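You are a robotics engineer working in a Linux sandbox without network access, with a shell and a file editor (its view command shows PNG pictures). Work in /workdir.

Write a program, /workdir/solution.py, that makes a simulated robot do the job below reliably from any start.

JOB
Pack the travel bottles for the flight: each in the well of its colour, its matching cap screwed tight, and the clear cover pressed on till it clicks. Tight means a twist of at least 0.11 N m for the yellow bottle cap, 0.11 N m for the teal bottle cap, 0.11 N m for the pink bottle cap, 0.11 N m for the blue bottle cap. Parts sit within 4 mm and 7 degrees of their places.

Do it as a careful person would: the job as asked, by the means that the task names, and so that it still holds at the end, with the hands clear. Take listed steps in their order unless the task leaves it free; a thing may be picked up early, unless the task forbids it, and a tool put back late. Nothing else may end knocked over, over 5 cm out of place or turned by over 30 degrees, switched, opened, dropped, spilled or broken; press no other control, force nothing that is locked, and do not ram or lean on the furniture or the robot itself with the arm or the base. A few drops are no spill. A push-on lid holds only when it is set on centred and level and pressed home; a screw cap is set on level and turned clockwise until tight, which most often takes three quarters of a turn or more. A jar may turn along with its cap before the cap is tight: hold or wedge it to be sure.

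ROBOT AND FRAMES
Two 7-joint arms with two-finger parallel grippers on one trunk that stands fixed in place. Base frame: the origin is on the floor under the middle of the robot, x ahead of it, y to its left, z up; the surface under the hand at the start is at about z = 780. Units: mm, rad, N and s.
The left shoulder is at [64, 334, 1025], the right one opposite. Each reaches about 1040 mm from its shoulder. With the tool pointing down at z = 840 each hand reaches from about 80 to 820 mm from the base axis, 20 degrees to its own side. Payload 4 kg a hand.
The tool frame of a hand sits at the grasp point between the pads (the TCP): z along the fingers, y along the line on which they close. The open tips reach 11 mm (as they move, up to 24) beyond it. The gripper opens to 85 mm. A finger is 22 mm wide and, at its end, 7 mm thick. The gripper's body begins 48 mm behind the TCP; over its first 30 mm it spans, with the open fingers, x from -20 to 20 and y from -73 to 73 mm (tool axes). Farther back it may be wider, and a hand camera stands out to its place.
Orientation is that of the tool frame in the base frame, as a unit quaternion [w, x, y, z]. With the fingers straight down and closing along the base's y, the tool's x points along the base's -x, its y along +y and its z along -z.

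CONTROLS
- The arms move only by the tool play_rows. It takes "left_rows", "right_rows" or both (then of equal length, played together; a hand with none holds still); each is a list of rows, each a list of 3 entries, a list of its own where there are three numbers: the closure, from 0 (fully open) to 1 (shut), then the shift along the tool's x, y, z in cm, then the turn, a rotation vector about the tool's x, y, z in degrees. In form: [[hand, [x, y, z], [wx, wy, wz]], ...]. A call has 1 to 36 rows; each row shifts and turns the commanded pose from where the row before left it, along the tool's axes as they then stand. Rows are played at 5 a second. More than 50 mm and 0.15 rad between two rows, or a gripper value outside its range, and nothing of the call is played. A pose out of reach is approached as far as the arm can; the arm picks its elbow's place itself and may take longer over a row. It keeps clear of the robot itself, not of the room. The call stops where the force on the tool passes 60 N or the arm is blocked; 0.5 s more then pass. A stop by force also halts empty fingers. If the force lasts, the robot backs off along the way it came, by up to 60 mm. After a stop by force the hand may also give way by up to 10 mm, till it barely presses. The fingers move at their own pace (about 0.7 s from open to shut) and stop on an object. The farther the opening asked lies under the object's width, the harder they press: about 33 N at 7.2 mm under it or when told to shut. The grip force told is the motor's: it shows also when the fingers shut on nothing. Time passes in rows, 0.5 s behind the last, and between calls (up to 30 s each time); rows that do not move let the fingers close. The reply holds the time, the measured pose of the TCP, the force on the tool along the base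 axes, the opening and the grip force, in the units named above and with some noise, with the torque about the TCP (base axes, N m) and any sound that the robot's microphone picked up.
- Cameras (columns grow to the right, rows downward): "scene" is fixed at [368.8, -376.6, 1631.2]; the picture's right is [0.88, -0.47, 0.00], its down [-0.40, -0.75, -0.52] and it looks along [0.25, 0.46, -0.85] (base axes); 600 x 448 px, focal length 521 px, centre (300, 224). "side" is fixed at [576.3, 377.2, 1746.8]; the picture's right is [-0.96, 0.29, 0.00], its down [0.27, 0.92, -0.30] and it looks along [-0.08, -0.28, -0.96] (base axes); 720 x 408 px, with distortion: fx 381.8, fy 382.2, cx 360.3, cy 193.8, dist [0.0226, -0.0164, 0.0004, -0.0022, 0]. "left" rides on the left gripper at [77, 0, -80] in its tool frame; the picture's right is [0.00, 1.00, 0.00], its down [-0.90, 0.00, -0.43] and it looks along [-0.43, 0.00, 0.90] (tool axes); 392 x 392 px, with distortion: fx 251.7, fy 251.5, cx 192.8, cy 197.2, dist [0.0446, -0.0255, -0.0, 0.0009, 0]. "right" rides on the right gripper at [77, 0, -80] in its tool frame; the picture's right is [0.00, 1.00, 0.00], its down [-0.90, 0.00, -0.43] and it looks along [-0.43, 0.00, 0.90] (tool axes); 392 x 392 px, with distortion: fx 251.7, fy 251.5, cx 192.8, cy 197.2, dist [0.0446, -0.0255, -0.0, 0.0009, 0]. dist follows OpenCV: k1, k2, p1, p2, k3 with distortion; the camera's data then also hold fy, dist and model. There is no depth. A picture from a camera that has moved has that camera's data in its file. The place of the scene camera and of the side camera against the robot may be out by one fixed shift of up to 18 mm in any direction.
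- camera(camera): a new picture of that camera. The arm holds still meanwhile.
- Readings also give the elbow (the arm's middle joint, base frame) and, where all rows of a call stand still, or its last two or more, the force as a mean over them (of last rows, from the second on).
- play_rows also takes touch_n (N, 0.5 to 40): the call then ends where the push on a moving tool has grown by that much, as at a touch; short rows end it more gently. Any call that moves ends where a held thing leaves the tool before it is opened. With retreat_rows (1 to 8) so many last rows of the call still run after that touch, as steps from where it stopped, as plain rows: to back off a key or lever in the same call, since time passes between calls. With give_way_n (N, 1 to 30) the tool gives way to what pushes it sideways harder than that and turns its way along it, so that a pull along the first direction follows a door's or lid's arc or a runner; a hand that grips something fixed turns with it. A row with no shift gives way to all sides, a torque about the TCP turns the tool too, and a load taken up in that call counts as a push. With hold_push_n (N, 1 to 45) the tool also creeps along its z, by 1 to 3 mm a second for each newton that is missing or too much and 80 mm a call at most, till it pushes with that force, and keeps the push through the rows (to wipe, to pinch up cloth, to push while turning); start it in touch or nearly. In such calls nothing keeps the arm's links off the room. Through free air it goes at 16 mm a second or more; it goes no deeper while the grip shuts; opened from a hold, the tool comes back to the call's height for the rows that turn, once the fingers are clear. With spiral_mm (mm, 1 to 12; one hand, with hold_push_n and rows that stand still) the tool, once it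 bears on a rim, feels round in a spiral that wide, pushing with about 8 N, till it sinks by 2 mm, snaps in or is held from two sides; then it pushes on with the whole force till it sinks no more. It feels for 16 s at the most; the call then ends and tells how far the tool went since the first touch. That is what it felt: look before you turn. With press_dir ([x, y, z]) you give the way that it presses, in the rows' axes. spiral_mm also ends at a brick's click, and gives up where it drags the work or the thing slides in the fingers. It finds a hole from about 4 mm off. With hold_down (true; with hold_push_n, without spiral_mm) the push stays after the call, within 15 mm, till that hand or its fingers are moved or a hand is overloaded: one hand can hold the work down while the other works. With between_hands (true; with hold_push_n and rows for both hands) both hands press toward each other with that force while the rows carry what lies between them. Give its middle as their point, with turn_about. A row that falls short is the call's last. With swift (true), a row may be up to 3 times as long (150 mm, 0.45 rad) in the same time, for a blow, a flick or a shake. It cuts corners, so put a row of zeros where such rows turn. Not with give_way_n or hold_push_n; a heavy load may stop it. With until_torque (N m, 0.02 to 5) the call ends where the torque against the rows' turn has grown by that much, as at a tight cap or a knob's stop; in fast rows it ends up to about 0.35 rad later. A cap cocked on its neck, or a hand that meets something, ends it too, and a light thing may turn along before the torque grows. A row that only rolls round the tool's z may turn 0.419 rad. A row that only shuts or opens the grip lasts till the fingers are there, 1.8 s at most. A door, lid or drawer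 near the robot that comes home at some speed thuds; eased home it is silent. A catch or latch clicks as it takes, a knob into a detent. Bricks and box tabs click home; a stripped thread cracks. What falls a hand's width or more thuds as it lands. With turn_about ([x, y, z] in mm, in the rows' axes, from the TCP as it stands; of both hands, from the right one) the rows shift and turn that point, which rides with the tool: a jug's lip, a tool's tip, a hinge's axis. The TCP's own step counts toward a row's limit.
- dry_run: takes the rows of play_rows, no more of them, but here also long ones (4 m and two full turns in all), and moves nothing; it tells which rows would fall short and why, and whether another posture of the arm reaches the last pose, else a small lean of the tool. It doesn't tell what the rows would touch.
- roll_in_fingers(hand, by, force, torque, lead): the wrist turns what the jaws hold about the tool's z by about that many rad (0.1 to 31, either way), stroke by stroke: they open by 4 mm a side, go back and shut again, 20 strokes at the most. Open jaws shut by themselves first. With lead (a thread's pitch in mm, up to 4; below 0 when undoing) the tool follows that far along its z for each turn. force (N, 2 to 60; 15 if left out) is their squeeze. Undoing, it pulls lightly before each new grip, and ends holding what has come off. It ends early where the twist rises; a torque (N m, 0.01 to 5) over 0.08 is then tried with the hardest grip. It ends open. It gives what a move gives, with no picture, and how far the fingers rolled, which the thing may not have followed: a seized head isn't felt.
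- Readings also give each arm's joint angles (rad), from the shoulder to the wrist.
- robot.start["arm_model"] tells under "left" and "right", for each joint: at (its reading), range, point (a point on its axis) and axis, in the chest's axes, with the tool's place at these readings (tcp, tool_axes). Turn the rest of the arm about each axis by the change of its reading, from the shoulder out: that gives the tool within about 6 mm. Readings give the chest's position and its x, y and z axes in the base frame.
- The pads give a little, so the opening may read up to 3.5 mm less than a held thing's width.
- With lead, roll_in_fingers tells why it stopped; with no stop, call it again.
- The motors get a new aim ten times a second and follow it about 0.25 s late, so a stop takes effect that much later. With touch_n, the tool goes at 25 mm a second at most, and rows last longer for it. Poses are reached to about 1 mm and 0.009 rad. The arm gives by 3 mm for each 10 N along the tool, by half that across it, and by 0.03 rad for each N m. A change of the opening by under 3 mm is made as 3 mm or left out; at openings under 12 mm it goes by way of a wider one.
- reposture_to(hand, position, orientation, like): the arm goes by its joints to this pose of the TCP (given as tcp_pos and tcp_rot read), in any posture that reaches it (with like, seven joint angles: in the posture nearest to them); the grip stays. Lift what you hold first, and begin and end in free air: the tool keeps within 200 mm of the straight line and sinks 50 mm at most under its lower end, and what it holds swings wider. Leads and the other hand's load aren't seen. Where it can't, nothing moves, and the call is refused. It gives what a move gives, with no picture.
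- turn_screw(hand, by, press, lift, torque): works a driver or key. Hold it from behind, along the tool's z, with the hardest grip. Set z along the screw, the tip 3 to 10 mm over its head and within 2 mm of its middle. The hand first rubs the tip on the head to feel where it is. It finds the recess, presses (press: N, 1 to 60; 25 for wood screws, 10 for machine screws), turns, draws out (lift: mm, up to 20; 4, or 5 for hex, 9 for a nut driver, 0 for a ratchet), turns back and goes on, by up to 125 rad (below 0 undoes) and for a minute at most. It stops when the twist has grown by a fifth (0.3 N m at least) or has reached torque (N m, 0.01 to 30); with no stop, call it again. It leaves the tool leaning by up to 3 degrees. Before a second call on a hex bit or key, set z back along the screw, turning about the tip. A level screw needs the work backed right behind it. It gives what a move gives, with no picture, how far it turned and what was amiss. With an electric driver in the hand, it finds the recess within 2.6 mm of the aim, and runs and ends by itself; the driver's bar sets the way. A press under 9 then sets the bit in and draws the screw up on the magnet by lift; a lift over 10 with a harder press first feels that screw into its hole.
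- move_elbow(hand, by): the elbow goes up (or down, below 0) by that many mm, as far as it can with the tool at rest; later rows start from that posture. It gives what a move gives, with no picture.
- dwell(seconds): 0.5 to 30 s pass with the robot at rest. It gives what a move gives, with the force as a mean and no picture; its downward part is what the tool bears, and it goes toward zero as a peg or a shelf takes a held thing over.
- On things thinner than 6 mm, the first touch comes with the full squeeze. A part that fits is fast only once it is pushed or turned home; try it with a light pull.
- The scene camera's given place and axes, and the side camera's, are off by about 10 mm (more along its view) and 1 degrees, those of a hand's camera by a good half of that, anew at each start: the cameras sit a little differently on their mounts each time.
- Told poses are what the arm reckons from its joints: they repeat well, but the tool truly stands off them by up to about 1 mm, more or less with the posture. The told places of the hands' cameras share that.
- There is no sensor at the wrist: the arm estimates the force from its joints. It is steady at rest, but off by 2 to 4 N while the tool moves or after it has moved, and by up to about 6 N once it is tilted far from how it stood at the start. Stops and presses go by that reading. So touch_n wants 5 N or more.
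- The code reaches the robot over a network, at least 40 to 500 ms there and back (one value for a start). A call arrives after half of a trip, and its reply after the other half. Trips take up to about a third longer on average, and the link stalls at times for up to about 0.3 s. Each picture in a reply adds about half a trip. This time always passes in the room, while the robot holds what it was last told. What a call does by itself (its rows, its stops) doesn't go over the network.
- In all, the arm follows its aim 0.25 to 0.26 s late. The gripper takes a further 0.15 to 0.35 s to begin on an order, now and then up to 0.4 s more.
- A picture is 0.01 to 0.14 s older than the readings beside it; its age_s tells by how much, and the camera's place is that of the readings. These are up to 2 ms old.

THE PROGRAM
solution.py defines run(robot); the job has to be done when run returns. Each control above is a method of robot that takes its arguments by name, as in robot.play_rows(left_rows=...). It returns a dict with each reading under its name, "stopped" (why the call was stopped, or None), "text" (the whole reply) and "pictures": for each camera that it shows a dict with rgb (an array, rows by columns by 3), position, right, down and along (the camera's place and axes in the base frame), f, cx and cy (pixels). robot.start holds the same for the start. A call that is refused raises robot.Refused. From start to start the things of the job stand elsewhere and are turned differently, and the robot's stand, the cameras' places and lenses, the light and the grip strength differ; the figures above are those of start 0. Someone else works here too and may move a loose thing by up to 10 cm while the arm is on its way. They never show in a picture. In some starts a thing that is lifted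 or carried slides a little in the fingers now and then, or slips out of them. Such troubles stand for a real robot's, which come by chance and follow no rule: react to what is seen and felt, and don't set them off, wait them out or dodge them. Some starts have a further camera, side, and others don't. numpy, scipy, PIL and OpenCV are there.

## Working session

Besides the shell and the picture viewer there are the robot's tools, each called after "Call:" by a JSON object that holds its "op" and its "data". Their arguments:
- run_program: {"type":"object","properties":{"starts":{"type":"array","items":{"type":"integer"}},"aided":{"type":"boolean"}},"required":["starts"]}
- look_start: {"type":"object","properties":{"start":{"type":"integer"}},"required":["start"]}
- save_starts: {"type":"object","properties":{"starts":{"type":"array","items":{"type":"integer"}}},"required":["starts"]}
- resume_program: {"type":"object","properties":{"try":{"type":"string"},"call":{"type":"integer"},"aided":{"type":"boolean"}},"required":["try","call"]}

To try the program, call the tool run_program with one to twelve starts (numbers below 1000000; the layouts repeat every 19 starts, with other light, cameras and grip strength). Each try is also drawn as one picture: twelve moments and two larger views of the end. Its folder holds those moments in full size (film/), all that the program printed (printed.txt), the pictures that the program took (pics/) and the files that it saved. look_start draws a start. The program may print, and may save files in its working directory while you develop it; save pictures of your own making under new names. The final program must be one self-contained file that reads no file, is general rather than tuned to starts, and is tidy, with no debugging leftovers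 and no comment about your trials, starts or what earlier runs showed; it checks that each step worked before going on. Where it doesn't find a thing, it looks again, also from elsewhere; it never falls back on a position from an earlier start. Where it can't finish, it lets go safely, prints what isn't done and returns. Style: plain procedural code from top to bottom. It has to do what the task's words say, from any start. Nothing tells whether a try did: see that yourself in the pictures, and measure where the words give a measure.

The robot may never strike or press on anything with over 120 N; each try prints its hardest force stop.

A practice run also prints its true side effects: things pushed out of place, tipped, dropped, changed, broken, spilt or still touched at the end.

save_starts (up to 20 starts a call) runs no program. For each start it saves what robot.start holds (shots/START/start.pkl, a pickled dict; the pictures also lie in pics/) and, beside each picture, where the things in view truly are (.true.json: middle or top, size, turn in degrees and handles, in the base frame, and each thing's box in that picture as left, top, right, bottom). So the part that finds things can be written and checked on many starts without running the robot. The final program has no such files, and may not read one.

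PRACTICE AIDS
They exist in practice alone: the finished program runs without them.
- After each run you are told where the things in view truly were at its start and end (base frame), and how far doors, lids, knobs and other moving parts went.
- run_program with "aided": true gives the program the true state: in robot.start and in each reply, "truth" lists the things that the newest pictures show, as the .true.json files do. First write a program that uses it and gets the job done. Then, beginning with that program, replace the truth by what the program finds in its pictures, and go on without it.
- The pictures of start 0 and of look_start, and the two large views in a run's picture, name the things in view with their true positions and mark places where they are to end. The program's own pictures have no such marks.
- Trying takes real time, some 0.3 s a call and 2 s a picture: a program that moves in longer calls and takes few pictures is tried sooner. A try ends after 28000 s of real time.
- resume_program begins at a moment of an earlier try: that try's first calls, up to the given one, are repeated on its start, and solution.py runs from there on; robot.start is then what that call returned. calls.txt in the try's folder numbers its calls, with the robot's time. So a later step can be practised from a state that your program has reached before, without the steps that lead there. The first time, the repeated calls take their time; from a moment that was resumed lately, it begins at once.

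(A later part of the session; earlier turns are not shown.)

Call:
{"op": "run_program", "data": {"starts": [400,442,401,407,416,431,433,436,461,462,467,470], "aided": true}}

```text
start 400: the program ran to its end; ended at 1094 s after 477 calls; force stops 0; side effects: none; picture: runs/039_start400/film.png
truly, at the start (base frame, mm): bottle caddy middle [645.0, -160.0, 805.0], turned -90.0 degrees; yellow travel bottle middle [705.0, -460.0, 834.0], turned -90.0 degrees; teal travel bottle middle [595.0, -370.0, 834.0], turned -90.0 degrees; pink travel bottle middle [595.0, -460.0, 834.0], turned -90.0 degrees; blue travel bottle middle [438.0, -446.0, 798.0], turned 108.0 degrees; yellow bottle cap middle [500.0, 77.0, 795.0], turned -94.0 degrees; teal bottle cap middle [535.0, 250.0, 799.0], turned -33.0 degrees; pink bottle cap middle [635.0, 100.0, 799.0], turned -90.0 degrees; blue bottle cap middle [500.0, -124.0, 795.0], turned -166.0 degrees; clear caddy cover middle [745.0, 120.0, 852.0], turned -90.0 degrees; grey felt board middle [675.0, -160.0, 784.0], turned -90.0 degrees
truly, at the end (base frame, mm): bottle caddy middle [646.0, -161.0, 805.0], turned -91.0 degrees; yellow travel bottle middle [648.0, -77.0, 842.0], turned -5.0 degrees; teal travel bottle middle [647.0, -133.0, 842.0], turned -95.0 degrees; pink travel bottle middle [646.0, -189.0, 842.0], turned 85.0 degrees; blue travel bottle middle [645.0, -245.0, 842.0], turned 85.0 degrees; yellow bottle cap middle [648.0, -77.0, 880.0], turned -71.0 degrees; teal bottle cap middle [647.0, -133.0, 880.0], turned 21.0 degrees; pink bottle cap middle [646.0, -189.0, 880.0], turned -136.0 degrees; blue bottle cap middle [645.0, -245.0, 880.0], turned 150.0 degrees; clear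 caddy cover middle [646.0, -161.0, 861.0], turned -91.0 degrees; iron heat dial middle [795.0, -685.0, 865.0], turned to 0.0 degrees (shut 0.0, open 270.0); denim shorts middle [800.0, 491.0, 783.0], its own corners (two of the hem, then the upper outer ends) [[510.0, 301.0, 782.0], [1090.0, 301.0, 782.0], [988.0, 669.0, 783.0], [613.0, 669.0, 786.0]], the middle of its top edge [800.0, 669.0, 782.0], 100% lying open
truly, parts that move: iron heat dial turns from 0 (shut) to 270 (open) degrees: 0 at the start, 0 to 0 on the way, 0 at the end; left hasp turns from 0 (shut) to 100 (open) degrees: 100 at the start, 100 to 100 on the way, 100 at the end
inside 9 calls 477 pics 73 cpu 72 ['99:ped in row 19 (right hand): the held thi', '196:fingers did not get the yellow cap'] 2 []

start 442: the program ran to its end; ended at 1220 s after 525 calls; force stops 0; side effects: none; picture: runs/039_start442/film.png
truly, at the start (base frame, mm): bottle caddy middle [645.0, -160.0, 805.0], turned -90.0 degrees; yellow travel bottle middle [436.0, -454.0, 798.0], turned 9.0 degrees; teal travel bottle middle [439.0, -385.0, 798.0], turned -161.0 degrees; pink travel bottle middle [595.0, -460.0, 834.0], turned -90.0 degrees; blue travel bottle middle [705.0, -370.0, 834.0], turned -90.0 degrees; yellow bottle cap middle [498.0, -112.0, 795.0], turned -169.0 degrees; teal bottle cap middle [501.0, 211.0, 796.0], turned -90.0 degrees; pink bottle cap middle [498.0, 97.0, 795.0], turned 62.0 degrees; blue bottle cap middle [565.0, 100.0, 799.0], turned -90.0 degrees; clear caddy cover middle [745.0, 120.0, 852.0], turned -90.0 degrees
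truly, at the end (base frame, mm): bottle caddy middle [642.0, -161.0, 805.0], turned -92.0 degrees; yellow travel bottle middle [645.0, -77.0, 842.0], turned -6.0 degrees; teal travel bottle middle [643.0, -133.0, 842.0], turned 174.0 degrees; pink travel bottle middle [641.0, -189.0, 842.0], turned -6.0 degrees; blue travel bottle middle [640.0, -245.0, 842.0], turned -96.0 degrees; yellow bottle cap middle [645.0, -77.0, 880.0], turned 146.0 degrees; teal bottle cap middle [643.0, -133.0, 880.0], turned -159.0 degrees; pink bottle cap middle [641.0, -189.0, 880.0], turned 4.0 degrees; blue bottle cap middle [640.0, -245.0, 880.0], turned -139.0 degrees; clear caddy cover middle [642.0, -161.0, 861.0], turned -92.0 degrees; iron heat dial middle [795.0, -685.0, 865.0], turned to 0.0 degrees (shut 0.0, open 270.0); denim shorts middle [800.0, 491.0, 783.0], its own corners (two of the hem, then the upper outer ends) [[510.0, 301.0, 782.0], [1090.0, 301.0, 782.0], [988.0, 669.0, 783.0], [613.0, 669.0, 786.0]], the middle of its top edge [800.0, 669.0, 782.0], 100% lying open
truly, parts that move: iron heat dial turns from 0 (shut) to 270 (open) degrees: 0 at the start, 0 to 0 on the way, 0 at the end
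inside 9 calls 525 pics 79 cpu 79 ['105:pink bottle does not stand in its well'] 1 []

start 401: the program ran to its end; ended at 963 s after 449 calls; force stops 0; side effects: none; picture: runs/039_start401/film.png
truly, at the start (base frame, mm): bottle caddy middle [595.0, -10.0, 805.0], turned -90.0 degrees; yellow travel bottle middle [655.0, -310.0, 834.0], turned -90.0 degrees; teal travel bottle middle [545.0, -220.0, 834.0], turned -90.0 degrees; pink travel bottle middle [545.0, -310.0, 834.0], turned -90.0 degrees; blue travel bottle middle [655.0, -220.0, 834.0], turned -90.0 degrees; yellow bottle cap middle [504.0, 392.0, 799.0], turned 157.0 degrees; teal bottle cap middle [447.0, 378.0, 795.0], turned 137.0 degrees; pink bottle cap middle [561.0, 395.0, 799.0], turned 55.0 degrees; blue bottle cap middle [446.0, 106.0, 794.0], turned 177.0 degrees; clear caddy cover middle [695.0, 270.0, 852.0], turned -90.0 degrees; grey felt board middle [625.0, -10.0, 784.0], turned -90.0 degrees
truly, at the end (base frame, mm): bottle caddy middle [596.0, -11.0, 805.0], turned -91.0 degrees; yellow travel bottle middle [598.0, 73.0, 842.0], turned -6.0 degrees; teal travel bottle middle [597.0, 17.0, 842.0], turned -96.0 degrees; pink travel bottle middle [595.0, -39.0, 842.0], turned -6.0 degrees; blue travel bottle middle [594.0, -95.0, 842.0], turned -96.0 degrees; yellow bottle cap middle [598.0, 73.0, 880.0], turned 137.0 degrees; teal bottle cap middle [597.0, 17.0, 880.0], turned 132.0 degrees; pink bottle cap middle [595.0, -39.0, 880.0], turned 48.0 degrees; blue bottle cap middle [594.0, -94.0, 880.0], turned 125.0 degrees; clear caddy cover middle [596.0, -11.0, 861.0], turned -92.0 degrees; left hasp middle [444.0, -740.0, 873.0], turned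 to 100.0 degrees (shut 0.0, open 100.0); iron heat dial middle [745.0, -535.0, 865.0], turned to 0.0 degrees (shut 0.0, open 270.0); iron middle [730.0, -535.0, 862.0], turned 0.0 degrees; silicone iron rest middle [730.0, -535.0, 783.0], turned 0.0 degrees; denim shorts middle [750.0, 641.0, 783.0], its own corners (two of the hem, then the upper outer ends) [[460.0, 451.0, 782.0], [1040.0, 451.0, 782.0], [938.0, 819.0, 783.0], [563.0, 819.0, 786.0]], the middle of its top edge [750.0, 819.0, 782.0], 100% lying open
truly, parts that move: iron heat dial turns from 0 (shut) to 270 (open) degrees: 0 at the start, 0 to 0 on the way, 0 at the end; left hasp turns from 0 (shut) to 100 (open) degrees: 100 at the start, 100 to 100 on the way, 100 at the end
inside 9 calls 449 pics 65 cpu 63 [] 0 []

start 407: the program ran to its end; ended at 954 s after 419 calls; force stops 0; side effects: none; picture: runs/039_start407/film.png
truly, at the start (base frame, mm): bottle caddy middle [645.0, -110.0, 805.0], turned -90.0 degrees; yellow travel bottle middle [705.0, -410.0, 834.0], turned -90.0 degrees; teal travel bottle middle [595.0, -320.0, 834.0], turned -90.0 degrees; pink travel bottle middle [595.0, -410.0, 834.0], turned -90.0 degrees; blue travel bottle middle [705.0, -320.0, 834.0], turned -90.0 degrees; yellow bottle cap middle [575.0, 80.0, 799.0], turned -90.0 degrees; teal bottle cap middle [575.0, 220.0, 799.0], turned -90.0 degrees; pink bottle cap middle [495.0, -134.0, 794.0], turned 8.0 degrees; blue bottle cap middle [525.0, 304.0, 799.0], turned 22.0 degrees; clear caddy cover middle [745.0, 170.0, 852.0], turned -90.0 degrees; grey felt board middle [675.0, -110.0, 784.0], turned -90.0 degrees
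truly, at the end (base frame, mm): bottle caddy middle [649.0, -111.0, 805.0], turned -91.0 degrees; yellow travel bottle middle [650.0, -27.0, 842.0], turned -5.0 degrees; teal travel bottle middle [649.0, -83.0, 842.0], turned -95.0 degrees; pink travel bottle middle [648.0, -139.0, 842.0], turned -5.0 degrees; blue travel bottle middle [647.0, -195.0, 842.0], turned -95.0 degrees; yellow bottle cap middle [650.0, -27.0, 880.0], turned -139.0 degrees; teal bottle cap middle [649.0, -83.0, 880.0], turned -94.0 degrees; pink bottle cap middle [648.0, -139.0, 880.0], turned -27.0 degrees; blue bottle cap middle [647.0, -195.0, 880.0], turned -83.0 degrees; clear caddy cover middle [649.0, -111.0, 861.0], turned -91.0 degrees; iron heat dial middle [795.0, -635.0, 865.0], turned to 0.0 degrees (shut 0.0, open 270.0); left hasp middle [494.0, -840.0, 873.0], turned to 100.0 degrees (shut 0.0, open 100.0); iron middle [780.0, -635.0, 862.0], turned 0.0 degrees; denim shorts middle [800.0, 541.0, 783.0], its own corners (two of the hem, then the upper outer ends) [[510.0, 351.0, 782.0], [1090.0, 351.0, 782.0], [988.0, 719.0, 783.0], [613.0, 719.0, 786.0]], the middle of its top edge [800.0, 719.0, 782.0], 100% lying open
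truly, parts that move: iron heat dial turns from 0 (shut) to 270 (open) degrees: 0 at the start, 0 to 0 on the way, 0 at the end; left hasp turns from 0 (shut) to 100 (open) degrees: 100 at the start, 100 to 100 on the way, 100 at the end
inside 9 calls 419 pics 62 cpu 58 [] 0 []

start 416: the program ran to its end; ended at 864 s after 426 calls; force stops 0; side effects: none; picture: runs/039_start416/film.png
truly, at the start (base frame, mm): bottle caddy middle [668.0, -101.0, 805.0], turned -91.0 degrees; yellow travel bottle middle [723.0, -402.0, 834.0], turned -91.0 degrees; teal travel bottle middle [614.0, -310.0, 834.0], turned -91.0 degrees; pink travel bottle middle [613.0, -400.0, 834.0], turned -91.0 degrees; blue travel bottle middle [724.0, -312.0, 834.0], turned -91.0 degrees; yellow bottle cap middle [601.0, 90.0, 799.0], turned -91.0 degrees; teal bottle cap middle [571.0, 320.0, 799.0], turned -11.0 degrees; pink bottle cap middle [663.0, 159.0, 799.0], turned -91.0 degrees; blue bottle cap middle [647.0, 323.0, 799.0], turned 158.0 degrees; clear caddy cover middle [773.0, 178.0, 852.0], turned -91.0 degrees; grey felt board middle [698.0, -101.0, 784.0], turned -91.0 degrees
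truly, at the end (base frame, mm): bottle caddy middle [665.0, -101.0, 805.0], turned -93.0 degrees; yellow travel bottle middle [669.0, -17.0, 842.0], turned -7.0 degrees; teal travel bottle middle [667.0, -73.0, 842.0], turned -97.0 degrees; pink travel bottle middle [664.0, -129.0, 842.0], turned -7.0 degrees; blue travel bottle middle [661.0, -185.0, 842.0], turned -97.0 degrees; yellow bottle cap middle [669.0, -17.0, 880.0], turned -141.0 degrees; teal bottle cap middle [667.0, -73.0, 880.0], turned -15.0 degrees; pink bottle cap middle [664.0, -129.0, 880.0], turned -113.0 degrees; blue bottle cap middle [661.0, -185.0, 880.0], turned 71.0 degrees; clear caddy cover middle [665.0, -101.0, 861.0], turned -93.0 degrees; left hasp middle [544.0, -840.0, 873.0], turned to 100.0 degrees (shut 0.0, open 100.0)
truly, parts that move: left hasp turns from 0 (shut) to 100 (open) degrees: 100 at the start, 100 to 100 on the way, 100 at the end; iron heat dial turns from 0 (shut) to 270 (open) degrees: 0 at the start, 0 to 0 on the way, 0 at the end
inside 9 calls 426 pics 63 cpu 59 ['274:fingers did not get the pink cap'] 1 []

start 431: the program ran to its end; ended at 1089 s after 547 calls; force stops 0; side effects: none; picture: runs/039_start431/film.png
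truly, at the start (base frame, mm): bottle caddy middle [599.0, -53.0, 805.0], turned -90.0 degrees; yellow travel bottle middle [659.0, -353.0, 834.0], turned -90.0 degrees; teal travel bottle middle [393.0, -37.0, 798.0], turned 4.0 degrees; pink travel bottle middle [391.0, -325.0, 798.0], turned 3.0 degrees; blue travel bottle middle [659.0, -263.0, 834.0], turned -90.0 degrees; yellow bottle cap middle [481.0, 356.0, 799.0], turned -162.0 degrees; teal bottle cap middle [529.0, 277.0, 799.0], turned -90.0 degrees; pink bottle cap middle [589.0, 207.0, 799.0], turned -90.0 degrees; blue bottle cap middle [519.0, 207.0, 799.0], turned -90.0 degrees; clear caddy cover middle [699.0, 227.0, 852.0], turned -90.0 degrees; grey felt board middle [629.0, -53.0, 784.0], turned -90.0 degrees
truly, at the end (base frame, mm): bottle caddy middle [605.0, -49.0, 805.0], turned -91.0 degrees; yellow travel bottle middle [607.0, 35.0, 842.0], turned -5.0 degrees; teal travel bottle middle [605.0, -21.0, 842.0], turned 175.0 degrees; pink travel bottle middle [604.0, -77.0, 842.0], turned -5.0 degrees; blue travel bottle middle [603.0, -133.0, 842.0], turned -95.0 degrees; yellow bottle cap middle [607.0, 35.0, 880.0], turned 147.0 degrees; teal bottle cap middle [605.0, -21.0, 880.0], turned -106.0 degrees; pink bottle cap middle [604.0, -77.0, 880.0], turned -48.0 degrees; blue bottle cap middle [603.0, -133.0, 880.0], turned -122.0 degrees; clear caddy cover middle [605.0, -49.0, 861.0], turned -91.0 degrees; iron heat dial middle [745.0, -585.0, 865.0], turned to 0.0 degrees (shut 0.0, open 270.0); iron middle [730.0, -585.0, 862.0], turned 0.0 degrees; silicone iron rest middle [730.0, -585.0, 783.0], turned 0.0 degrees; denim shorts middle [750.0, 591.0, 783.0], its own corners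 (two of the hem, then the upper outer ends) [[460.0, 401.0, 782.0], [1040.0, 401.0, 782.0], [938.0, 769.0, 783.0], [563.0, 769.0, 786.0]], the middle of its top edge [750.0, 769.0, 782.0], 100% lying open
truly, parts that move: iron heat dial turns from 0 (shut) to 270 (open) degrees: 0 at the start, 0 to 0 on the way, 0 at the end
inside 9 calls 547 pics 78 cpu 74 ['175:pink bottle does not go down to its plac', '231:fingers did not get the yellow cap', '504:cover does not go down to its place'] 3 ['534cover']

start 433: the program ran to its end; ended at 888 s after 457 calls; force stops 0; side effects: none; picture: runs/039_start433/film.png
truly, at the start (base frame, mm): bottle caddy middle [595.0, -110.0, 805.0], turned -90.0 degrees; yellow travel bottle middle [655.0, -410.0, 834.0], turned -90.0 degrees; teal travel bottle middle [545.0, -320.0, 834.0], turned -90.0 degrees; pink travel bottle middle [545.0, -410.0, 834.0], turned -90.0 degrees; blue travel bottle middle [655.0, -320.0, 834.0], turned -90.0 degrees; yellow bottle cap middle [448.0, 41.0, 795.0], turned -55.0 degrees; teal bottle cap middle [507.0, 309.0, 799.0], turned -174.0 degrees; pink bottle cap middle [585.0, 150.0, 799.0], turned -90.0 degrees; blue bottle cap middle [449.0, 129.0, 795.0], turned -93.0 degrees; clear caddy cover middle [695.0, 170.0, 852.0], turned -90.0 degrees; grey felt board middle [625.0, -110.0, 784.0], turned -90.0 degrees
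truly, at the end (base frame, mm): bottle caddy middle [595.0, -113.0, 805.0], turned -92.0 degrees; yellow travel bottle middle [597.0, -29.0, 842.0], turned -6.0 degrees; teal travel bottle middle [595.0, -85.0, 842.0], turned -96.0 degrees; pink travel bottle middle [594.0, -141.0, 842.0], turned -6.0 degrees; blue travel bottle middle [592.0, -197.0, 842.0], turned -96.0 degrees; yellow bottle cap middle [597.0, -29.0, 880.0], turned -106.0 degrees; teal bottle cap middle [595.0, -85.0, 880.0], turned -162.0 degrees; pink bottle cap middle [594.0, -141.0, 880.0], turned -152.0 degrees; blue bottle cap middle [592.0, -197.0, 880.0], turned -128.0 degrees; clear caddy cover middle [595.0, -113.0, 861.0], turned -92.0 degrees; iron heat dial middle [745.0, -635.0, 865.0], turned to 0.0 degrees (shut 0.0, open 270.0); denim shorts middle [750.0, 541.0, 783.0], its own corners (two of the hem, then the upper outer ends) [[460.0, 351.0, 782.0], [1040.0, 351.0, 782.0], [938.0, 719.0, 783.0], [563.0, 719.0, 786.0]], the middle of its top edge [750.0, 719.0, 782.0], 100% lying open; iron middle [730.0, -635.0, 862.0], turned 0.0 degrees; silicone iron rest middle [730.0, -635.0, 783.0], turned 0.0 degrees
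truly, parts that move: iron heat dial turns from 0 (shut) to 270 (open) degrees: 0 at the start, 0 to 0 on the way, 0 at the end
inside 9 calls 457 pics 69 cpu 68 ['226:teal cap does not show where it should'] 1 []

start 436: the program ran to its end; ended at 1047 s after 537 calls; force stops 0; side effects: none; picture: runs/039_start436/film.png
truly, at the start (base frame, mm): bottle caddy middle [695.0, -110.0, 805.0], turned -90.0 degrees; yellow travel bottle middle [755.0, -410.0, 834.0], turned -90.0 degrees; teal travel bottle middle [645.0, -320.0, 834.0], turned -90.0 degrees; pink travel bottle middle [488.0, -422.0, 798.0], turned -61.0 degrees; blue travel bottle middle [755.0, -320.0, 834.0], turned -90.0 degrees; yellow bottle cap middle [549.0, 36.0, 795.0], turned -80.0 degrees; teal bottle cap middle [625.0, 220.0, 799.0], turned -90.0 degrees; pink bottle cap middle [685.0, 150.0, 799.0], turned -90.0 degrees; blue bottle cap middle [580.0, 294.0, 799.0], turned 59.0 degrees; clear caddy cover middle [795.0, 170.0, 852.0], turned -90.0 degrees; left hasp middle [544.0, -840.0, 873.0], turned to 100.0 degrees (shut 0.0, open 100.0)
truly, at the end (base frame, mm): bottle caddy middle [698.0, -109.0, 805.0], turned -91.0 degrees; yellow travel bottle middle [700.0, -25.0, 842.0], turned 84.0 degrees; teal travel bottle middle [698.0, -81.0, 842.0], turned -96.0 degrees; pink travel bottle middle [697.0, -137.0, 842.0], turned 174.0 degrees; blue travel bottle middle [696.0, -193.0, 842.0], turned -96.0 degrees; yellow bottle cap middle [700.0, -25.0, 880.0], turned -109.0 degrees; teal bottle cap middle [698.0, -81.0, 880.0], turned -54.0 degrees; pink bottle cap middle [697.0, -137.0, 880.0], turned -127.0 degrees; blue bottle cap middle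 [696.0, -193.0, 880.0], turned -9.0 degrees; clear caddy cover middle [698.0, -109.0, 861.0], turned -92.0 degrees; left hasp middle [544.0, -840.0, 873.0], turned to 100.0 degrees (shut 0.0, open 100.0)
truly, parts that move: left hasp turns from 0 (shut) to 100 (open) degrees: 100 at the start, 100 to 100 on the way, 100 at the end; iron heat dial turns from 0 (shut) to 270 (open) degrees: 0 at the start, 0 to 0 on the way, 0 at the end
inside 9 calls 537 pics 83 cpu 74 ['120:ped in row 4 (right hand): the held thin', '159:ped in row 11 (right hand): the held thi', '200:ped in row 6 (right hand): the held thin'] 3 []

start 461: the program ran to its end; ended at 1008 s after 518 calls; force stops 0; side effects: none; picture: runs/039_start461/film.png
truly, at the start (base frame, mm): bottle caddy middle [645.0, -160.0, 805.0], turned -90.0 degrees; yellow travel bottle middle [436.0, -454.0, 798.0], turned 9.0 degrees; teal travel bottle middle [439.0, -385.0, 798.0], turned -161.0 degrees; pink travel bottle middle [595.0, -460.0, 834.0], turned -90.0 degrees; blue travel bottle middle [705.0, -370.0, 834.0], turned -90.0 degrees; yellow bottle cap middle [498.0, -112.0, 795.0], turned -169.0 degrees; teal bottle cap middle [501.0, 211.0, 796.0], turned -90.0 degrees; pink bottle cap middle [498.0, 97.0, 795.0], turned 62.0 degrees; blue bottle cap middle [565.0, 100.0, 799.0], turned -90.0 degrees; clear caddy cover middle [745.0, 120.0, 852.0], turned -90.0 degrees; grey felt board middle [675.0, -160.0, 784.0], turned -90.0 degrees
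truly, at the end (base frame, mm): bottle caddy middle [640.0, -160.0, 805.0], turned -92.0 degrees; yellow travel bottle middle [643.0, -76.0, 842.0], turned 174.0 degrees; teal travel bottle middle [641.0, -132.0, 842.0], turned 174.0 degrees; pink travel bottle middle [639.0, -188.0, 842.0], turned -6.0 degrees; blue travel bottle middle [637.0, -244.0, 842.0], turned -96.0 degrees; yellow bottle cap middle [643.0, -76.0, 880.0], turned 150.0 degrees; teal bottle cap middle [641.0, -132.0, 880.0], turned -159.0 degrees; pink bottle cap middle [639.0, -188.0, 880.0], turned 11.0 degrees; blue bottle cap middle [637.0, -244.0, 880.0], turned -142.0 degrees; clear caddy cover middle [640.0, -160.0, 861.0], turned -92.0 degrees; iron heat dial middle [795.0, -685.0, 865.0], turned to 0.0 degrees (shut 0.0, open 270.0); denim shorts middle [800.0, 491.0, 783.0], its own corners (two of the hem, then the upper outer ends) [[510.0, 301.0, 782.0], [1090.0, 301.0, 782.0], [988.0, 669.0, 783.0], [613.0, 669.0, 786.0]], the middle of its top edge [800.0, 669.0, 782.0], 100% lying open
truly, parts that move: iron heat dial turns from 0 (shut) to 270 (open) degrees: 0 at the start, 0 to 0 on the way, 0 at the end; left hasp turns from 0 (shut) to 100 (open) degrees: 100 at the start, 100 to 100 on the way, 100 at the end
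inside 9 calls 518 pics 77 cpu 71 [] 0 []

start 462: the program ran to its end; ended at 926 s after 425 calls; force stops 0; side effects: none; picture: runs/039_start462/film.png
truly, at the start (base frame, mm): bottle caddy middle [695.0, -160.0, 805.0], turned -90.0 degrees; yellow travel bottle middle [755.0, -460.0, 834.0], turned -90.0 degrees; teal travel bottle middle [645.0, -370.0, 834.0], turned -90.0 degrees; pink travel bottle middle [645.0, -460.0, 834.0], turned -90.0 degrees; blue travel bottle middle [755.0, -370.0, 834.0], turned -90.0 degrees; yellow bottle cap middle [548.0, 62.0, 795.0], turned -130.0 degrees; teal bottle cap middle [673.0, 253.0, 799.0], turned -4.0 degrees; pink bottle cap middle [685.0, 100.0, 799.0], turned -90.0 degrees; blue bottle cap middle [615.0, 100.0, 799.0], turned -90.0 degrees; clear caddy cover middle [795.0, 120.0, 852.0], turned -90.0 degrees; grey felt board middle [725.0, -160.0, 784.0], turned -90.0 degrees
truly, at the end (base frame, mm): bottle caddy middle [698.0, -160.0, 805.0], turned -91.0 degrees; yellow travel bottle middle [699.0, -76.0, 842.0], turned -5.0 degrees; teal travel bottle middle [698.0, -132.0, 842.0], turned -95.0 degrees; pink travel bottle middle [697.0, -188.0, 842.0], turned -5.0 degrees; blue travel bottle middle [696.0, -244.0, 842.0], turned -95.0 degrees; yellow bottle cap middle [699.0, -76.0, 880.0], turned 179.0 degrees; teal bottle cap middle [698.0, -132.0, 880.0], turned -23.0 degrees; pink bottle cap middle [697.0, -188.0, 880.0], turned -130.0 degrees; blue bottle cap middle [696.0, -244.0, 880.0], turned -126.0 degrees; clear caddy cover middle [698.0, -160.0, 861.0], turned -91.0 degrees
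truly, parts that move: iron heat dial turns from 0 (shut) to 270 (open) degrees: 0 at the start, 0 to 0 on the way, 0 at the end; left hasp turns from 0 (shut) to 100 (open) degrees: 100 at the start, 100 to 100 on the way, 100 at the end
inside 9 calls 425 pics 62 cpu 62 [] 0 ['413cover']

start 467: the program ran to its end; ended at 1127 s after 476 calls; force stops 0; side effects: none; picture: runs/039_start467/film.png
truly, at the start (base frame, mm): bottle caddy middle [645.0, -10.0, 805.0], turned -90.0 degrees; yellow travel bottle middle [705.0, -310.0, 834.0], turned -90.0 degrees; teal travel bottle middle [595.0, -220.0, 834.0], turned -90.0 degrees; pink travel bottle middle [595.0, -310.0, 834.0], turned -90.0 degrees; blue travel bottle middle [705.0, -220.0, 834.0], turned -90.0 degrees; yellow bottle cap middle [575.0, 180.0, 799.0], turned -90.0 degrees; teal bottle cap middle [500.0, 202.0, 795.0], turned 82.0 degrees; pink bottle cap middle [495.0, 377.0, 794.0], turned 104.0 degrees; blue bottle cap middle [568.0, 414.0, 799.0], turned 154.0 degrees; clear caddy cover middle [745.0, 270.0, 852.0], turned -90.0 degrees; left hasp middle [494.0, -740.0, 873.0], turned to 100.0 degrees (shut 0.0, open 100.0); iron heat dial middle [795.0, -535.0, 865.0], turned to 0.0 degrees (shut 0.0, open 270.0); weekend case middle [676.0, -900.0, 842.0], turned 0.0 degrees
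truly, at the end (base frame, mm): bottle caddy middle [645.0, -9.0, 805.0], turned -92.0 degrees; yellow travel bottle middle [647.0, 75.0, 842.0], turned -6.0 degrees; teal travel bottle middle [646.0, 19.0, 842.0], turned -96.0 degrees; pink travel bottle middle [644.0, -37.0, 842.0], turned 84.0 degrees; blue travel bottle middle [642.0, -93.0, 842.0], turned -96.0 degrees; yellow bottle cap middle [647.0, 75.0, 880.0], turned -84.0 degrees; teal bottle cap middle [646.0, 19.0, 880.0], turned 19.0 degrees; pink bottle cap middle [644.0, -37.0, 880.0], turned 22.0 degrees; blue bottle cap middle [642.0, -93.0, 880.0], turned 96.0 degrees; clear caddy cover middle [645.0, -9.0, 861.0], turned -92.0 degrees; iron middle [780.0, -535.0, 862.0], turned 0.0 degrees; silicone iron rest middle [780.0, -535.0, 783.0], turned 0.0 degrees
truly, parts that move: left hasp turns from 0 (shut) to 100 (open) degrees: 100 at the start, 100 to 100 on the way, 100 at the end; iron heat dial turns from 0 (shut) to 270 (open) degrees: 0 at the start, 0 to 0 on the way, 0 at the end
inside 9 calls 476 pics 71 cpu 67 ['118:ped in row 22 (right hand): the held thi', '230:ped in row 6 (left hand): the held thing'] 2 []

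start 470: the program ran to its end; ended at 911 s after 429 calls; force stops 0; side effects: none; picture: runs/039_start470/film.png
truly, at the start (base frame, mm): bottle caddy middle [679.0, -58.0, 805.0], turned -90.0 degrees; yellow travel bottle middle [741.0, -357.0, 834.0], turned -90.0 degrees; teal travel bottle middle [630.0, -268.0, 834.0], turned -90.0 degrees; pink travel bottle middle [631.0, -358.0, 834.0], turned -90.0 degrees; blue travel bottle middle [740.0, -267.0, 834.0], turned -90.0 degrees; yellow bottle cap middle [608.0, 132.0, 799.0], turned -90.0 degrees; teal bottle cap middle [553.0, 341.0, 799.0], turned -99.0 degrees; pink bottle cap middle [667.0, 202.0, 799.0], turned -90.0 degrees; blue bottle cap middle [597.0, 202.0, 799.0], turned -90.0 degrees; clear caddy cover middle [777.0, 223.0, 852.0], turned -90.0 degrees; left hasp middle [544.0, -790.0, 873.0], turned to 100.0 degrees (shut 0.0, open 100.0)
truly, at the end (base frame, mm): bottle caddy middle [677.0, -57.0, 805.0], turned -91.0 degrees; yellow travel bottle middle [679.0, 27.0, 842.0], turned -5.0 degrees; teal travel bottle middle [678.0, -29.0, 842.0], turned -95.0 degrees; pink travel bottle middle [677.0, -85.0, 842.0], turned -5.0 degrees; blue travel bottle middle [676.0, -141.0, 842.0], turned -95.0 degrees; yellow bottle cap middle [679.0, 27.0, 880.0], turned -82.0 degrees; teal bottle cap middle [678.0, -29.0, 880.0], turned -103.0 degrees; pink bottle cap middle [677.0, -85.0, 880.0], turned -108.0 degrees; blue bottle cap middle [676.0, -141.0, 880.0], turned -138.0 degrees; clear caddy cover middle [677.0, -57.0, 861.0], turned -91.0 degrees; left hasp middle [544.0, -790.0, 873.0], turned to 100.0 degrees (shut 0.0, open 100.0); iron heat dial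 middle [845.0, -585.0, 865.0], turned to 0.0 degrees (shut 0.0, open 270.0)
truly, parts that move: left hasp turns from 0 (shut) to 100 (open) degrees: 100 at the start, 100 to 100 on the way, 100 at the end; iron heat dial turns from 0 (shut) to 270 (open) degrees: 0 at the start, 0 to 0 on the way, 0 at the end; middle table drawer slides from 0 (shut) to 340 (open) mm: 0 at the start, 0 to 0 on the way, 0 at the end
inside 9 calls 429 pics 63 cpu 58 ['332:blue cap does not show where it should'] 1 []
```

```bash
cd /workdir/src && cat build.sh && wc -l *.py && cat a_head.py
```

```text
#!/bin/sh
cd /workdir/src
if [ "$1" = final ]; then cat a_head.py b_vision.py c_motion.py d_task.py > ../solution.py
else cat a_head.py b_vision.py c_motion.py d_task.py z_debug.py "$@" > ../solution.py; fi
python -m py_compile ../solution.py && wc -l ../solution.py
  131 a_head.py
  273 b_vision.py
  334 c_motion.py
  436 d_task.py
    9 ed.py
   15 t_aim.py
   13 t_cover.py
   18 t_cross.py
   18 t_drop.py
   17 t_flip.py
   11 t_ledge.py
    5 t_resume.py
   90 z_debug.py
 1370 total
"""Pack the travel bottles: bottles into their wells, caps screwed tight, cover clicked on.

Lengths are mm and angles degrees. A pose is a 4 x 4 matrix in the base frame; the frame of a
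thing sits in the middle of its box, z up.
"""
from collections import defaultdict
from contextlib import suppress
from itertools import product
from types import SimpleNamespace

import cv2
import numpy as np
from numpy.linalg import inv, norm
from scipy.ndimage import maximum_filter1d
from scipy.spatial.transform import Rotation


class Trouble(Exception):
    """A step did not work out."""


# ---------------------------------------------------------------- geometry

def rigid(shift=(0, 0, 0), turn=(0, 0, 0)):
    """Pose from a shift and a rotation vector."""
    pose = np.eye(4)
    pose[:3, :3] = cv2.Rodrigues(np.radians(np.array(turn, float)))[0]
    pose[:3, 3] = shift
    return pose


def posed(place, yaw=0, tip=0):
    """Pose of a thing that is turned by yaw and tipped toward its own x."""
    return rigid(place, (0, 0, yaw)) @ rigid(turn=(0, tip, 0))


def apply(pose, points):
    return np.asarray(points) @ pose[:3, :3].T + pose[:3, 3]


def raised(pose, by):
    return rigid((0, 0, by)) @ pose


def angle_between(a, b):
    return np.degrees(np.arccos(np.clip(np.dot(a, b) / (norm(a) * norm(b)), -1, 1)))


def tilt(pose):
    return angle_between(pose[:3, 2], (0, 0, 1))


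def heading(vector):
    return np.degrees(np.arctan2(vector[1], vector[0]))


def rings(*levels, x=0):
    """Corner points of rounded rectangles, each given as (length, width, radius, z)."""
    arc = np.radians(np.add.outer([0, 90, 180, 270], np.linspace(0, 90, 9))).ravel()
    side = np.repeat([[1, 1], [-1, 1], [-1, -1], [1, -1]], 9, axis=0)
    return np.vstack([np.c_[side[:, 0] * (length / 2 - radius) + radius * np.cos(arc) + x,
                            side[:, 1] * (width / 2 - radius) + radius * np.sin(arc),
                            np.full(len(arc), z)] for length, width, radius, z in levels])


def discs(diameter, *heights):
    return rings(*[(diameter, diameter, diameter / 2, z) for z in heights])


# ---------------------------------------------------------------- the things

WELLS = {'yellow': -84, 'teal': -28, 'pink': 28, 'blue': 84}    # along the caddy's x
SIZE = {'caddy': (244, 70, 32), 'cover': (240, 68, 127), 'bottle': (36, 36, 90), 'cap': (29, 29, 20)}
TABLE_HEIGHT, BOARD_THICKNESS = 780, 9
BOTTLE_BODY = rings((29, 29, 2, -45), (36, 36, 4, -42), (36, 36, 4, 21), (20.5, 20.5, 4, 29.5))
BOTTLE_NECK = np.vstack([discs(16.7, 29.5, 42), discs(15.5, 45)])
CAP_BODY = discs(28.9, -10, 9.7)
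CADDY_PLATE = rings((244, 70, 1, -16), (244, 70, 1, -8))
COVER_HANDLE = rings((60, 14, 5, 36.5), (56, 12, 5, 63.5))
SOLIDS = {'bottle': [BOTTLE_BODY, BOTTLE_NECK], 'cap': [CAP_BODY],
          'caddy': [rings((244, 70, 1, -16), (232, 58, 1, 16))],
          'cover': [rings((240, 68, 8, -63.5), (240, 68, 8, 36.5)), COVER_HANDLE]}

# Per colour: its hue in the opponent plane, the hue's relative spread, and the saturations over
# which a pixel comes to count as a pale bottle and as a vivid cap or well.
SHADES = {'yellow': (80, .11, (.05, .17), (.40, .80)), 'teal': (212, .40, (.03, .18), (.25, .60)),
          'pink': (-12, .40, (.01, .11), (.17, .36)), 'blue': (249, .17, (.11, .23), (.28, .55))}
WASHED_OUT = 'pink cap', 'blue bottle'  # these lose much of their colour in strong light
OPPONENT = np.float32([[1, -1, 0], [1, 1, -2]] / np.sqrt([[2], [6]]))
FELT_TINT = np.float32([-.025, -.09])


def kind_of(name):
    return name.split()[-1]


def colour_of(name):
    return name.split()[0]


def seat(name):
    """Where a thing belongs, in the caddy's frame; a cap as it lies on the neck before it is turned."""
    return rigid((WELLS.get(colour_of(name), 0), 0, {'bottle': 37, 'cap': 81.5, 'cover': 55.5}[kind_of(name)]))


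def outlines_of(name):
    """Convex parts whose outlines show a thing: (points, map, sign of the step inward or 0 for any edge)."""
    colour, kind = colour_of(name), kind_of(name)
    if name == 'held bottle':
        return [(BOTTLE_BODY, 'light', 0), (BOTTLE_NECK, 'light', 0)]
    if kind == 'bottle':
        return [(BOTTLE_BODY, name, 1), (BOTTLE_NECK, name, 1)]
    if kind == 'cap':
        return [(CAP_BODY, name, 1)]
    if kind == 'mouth':
        return [(discs(3.6, 45), 'light', -1)]
    if kind == 'bore':
        return [(discs(19, -10), 'shade', -1)]
    if kind == 'cover':
        return [(rings((240, 68, 7, 33.5), (240, 68, 7, 36)), 'light', 1),
                (rings((240.5, 68.5, 7, -63.5), (240.5, 68.5, 7, -56)), 'light', 1), (COVER_HANDLE, 'light', 1)]
    return [(rings(level, x=x), colour + ' rim', sign) for colour, x in WELLS.items()
            for level, sign in (((48, 48, 7, 16), 1), ((38.4, 38.4, 4, 13.6), -1))]


def creases_of(name):
    """Edges within a thing's outline. They show or not, as the light falls, and only aid the fit."""
    return {'bottle': outlines_of('mouth'), 'cap': [(discs(28.8, 9.7), 'shade', 0)],
            'caddy': [(CADDY_PLATE, 'light', 1)]}.get(kind_of(name), [])
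```

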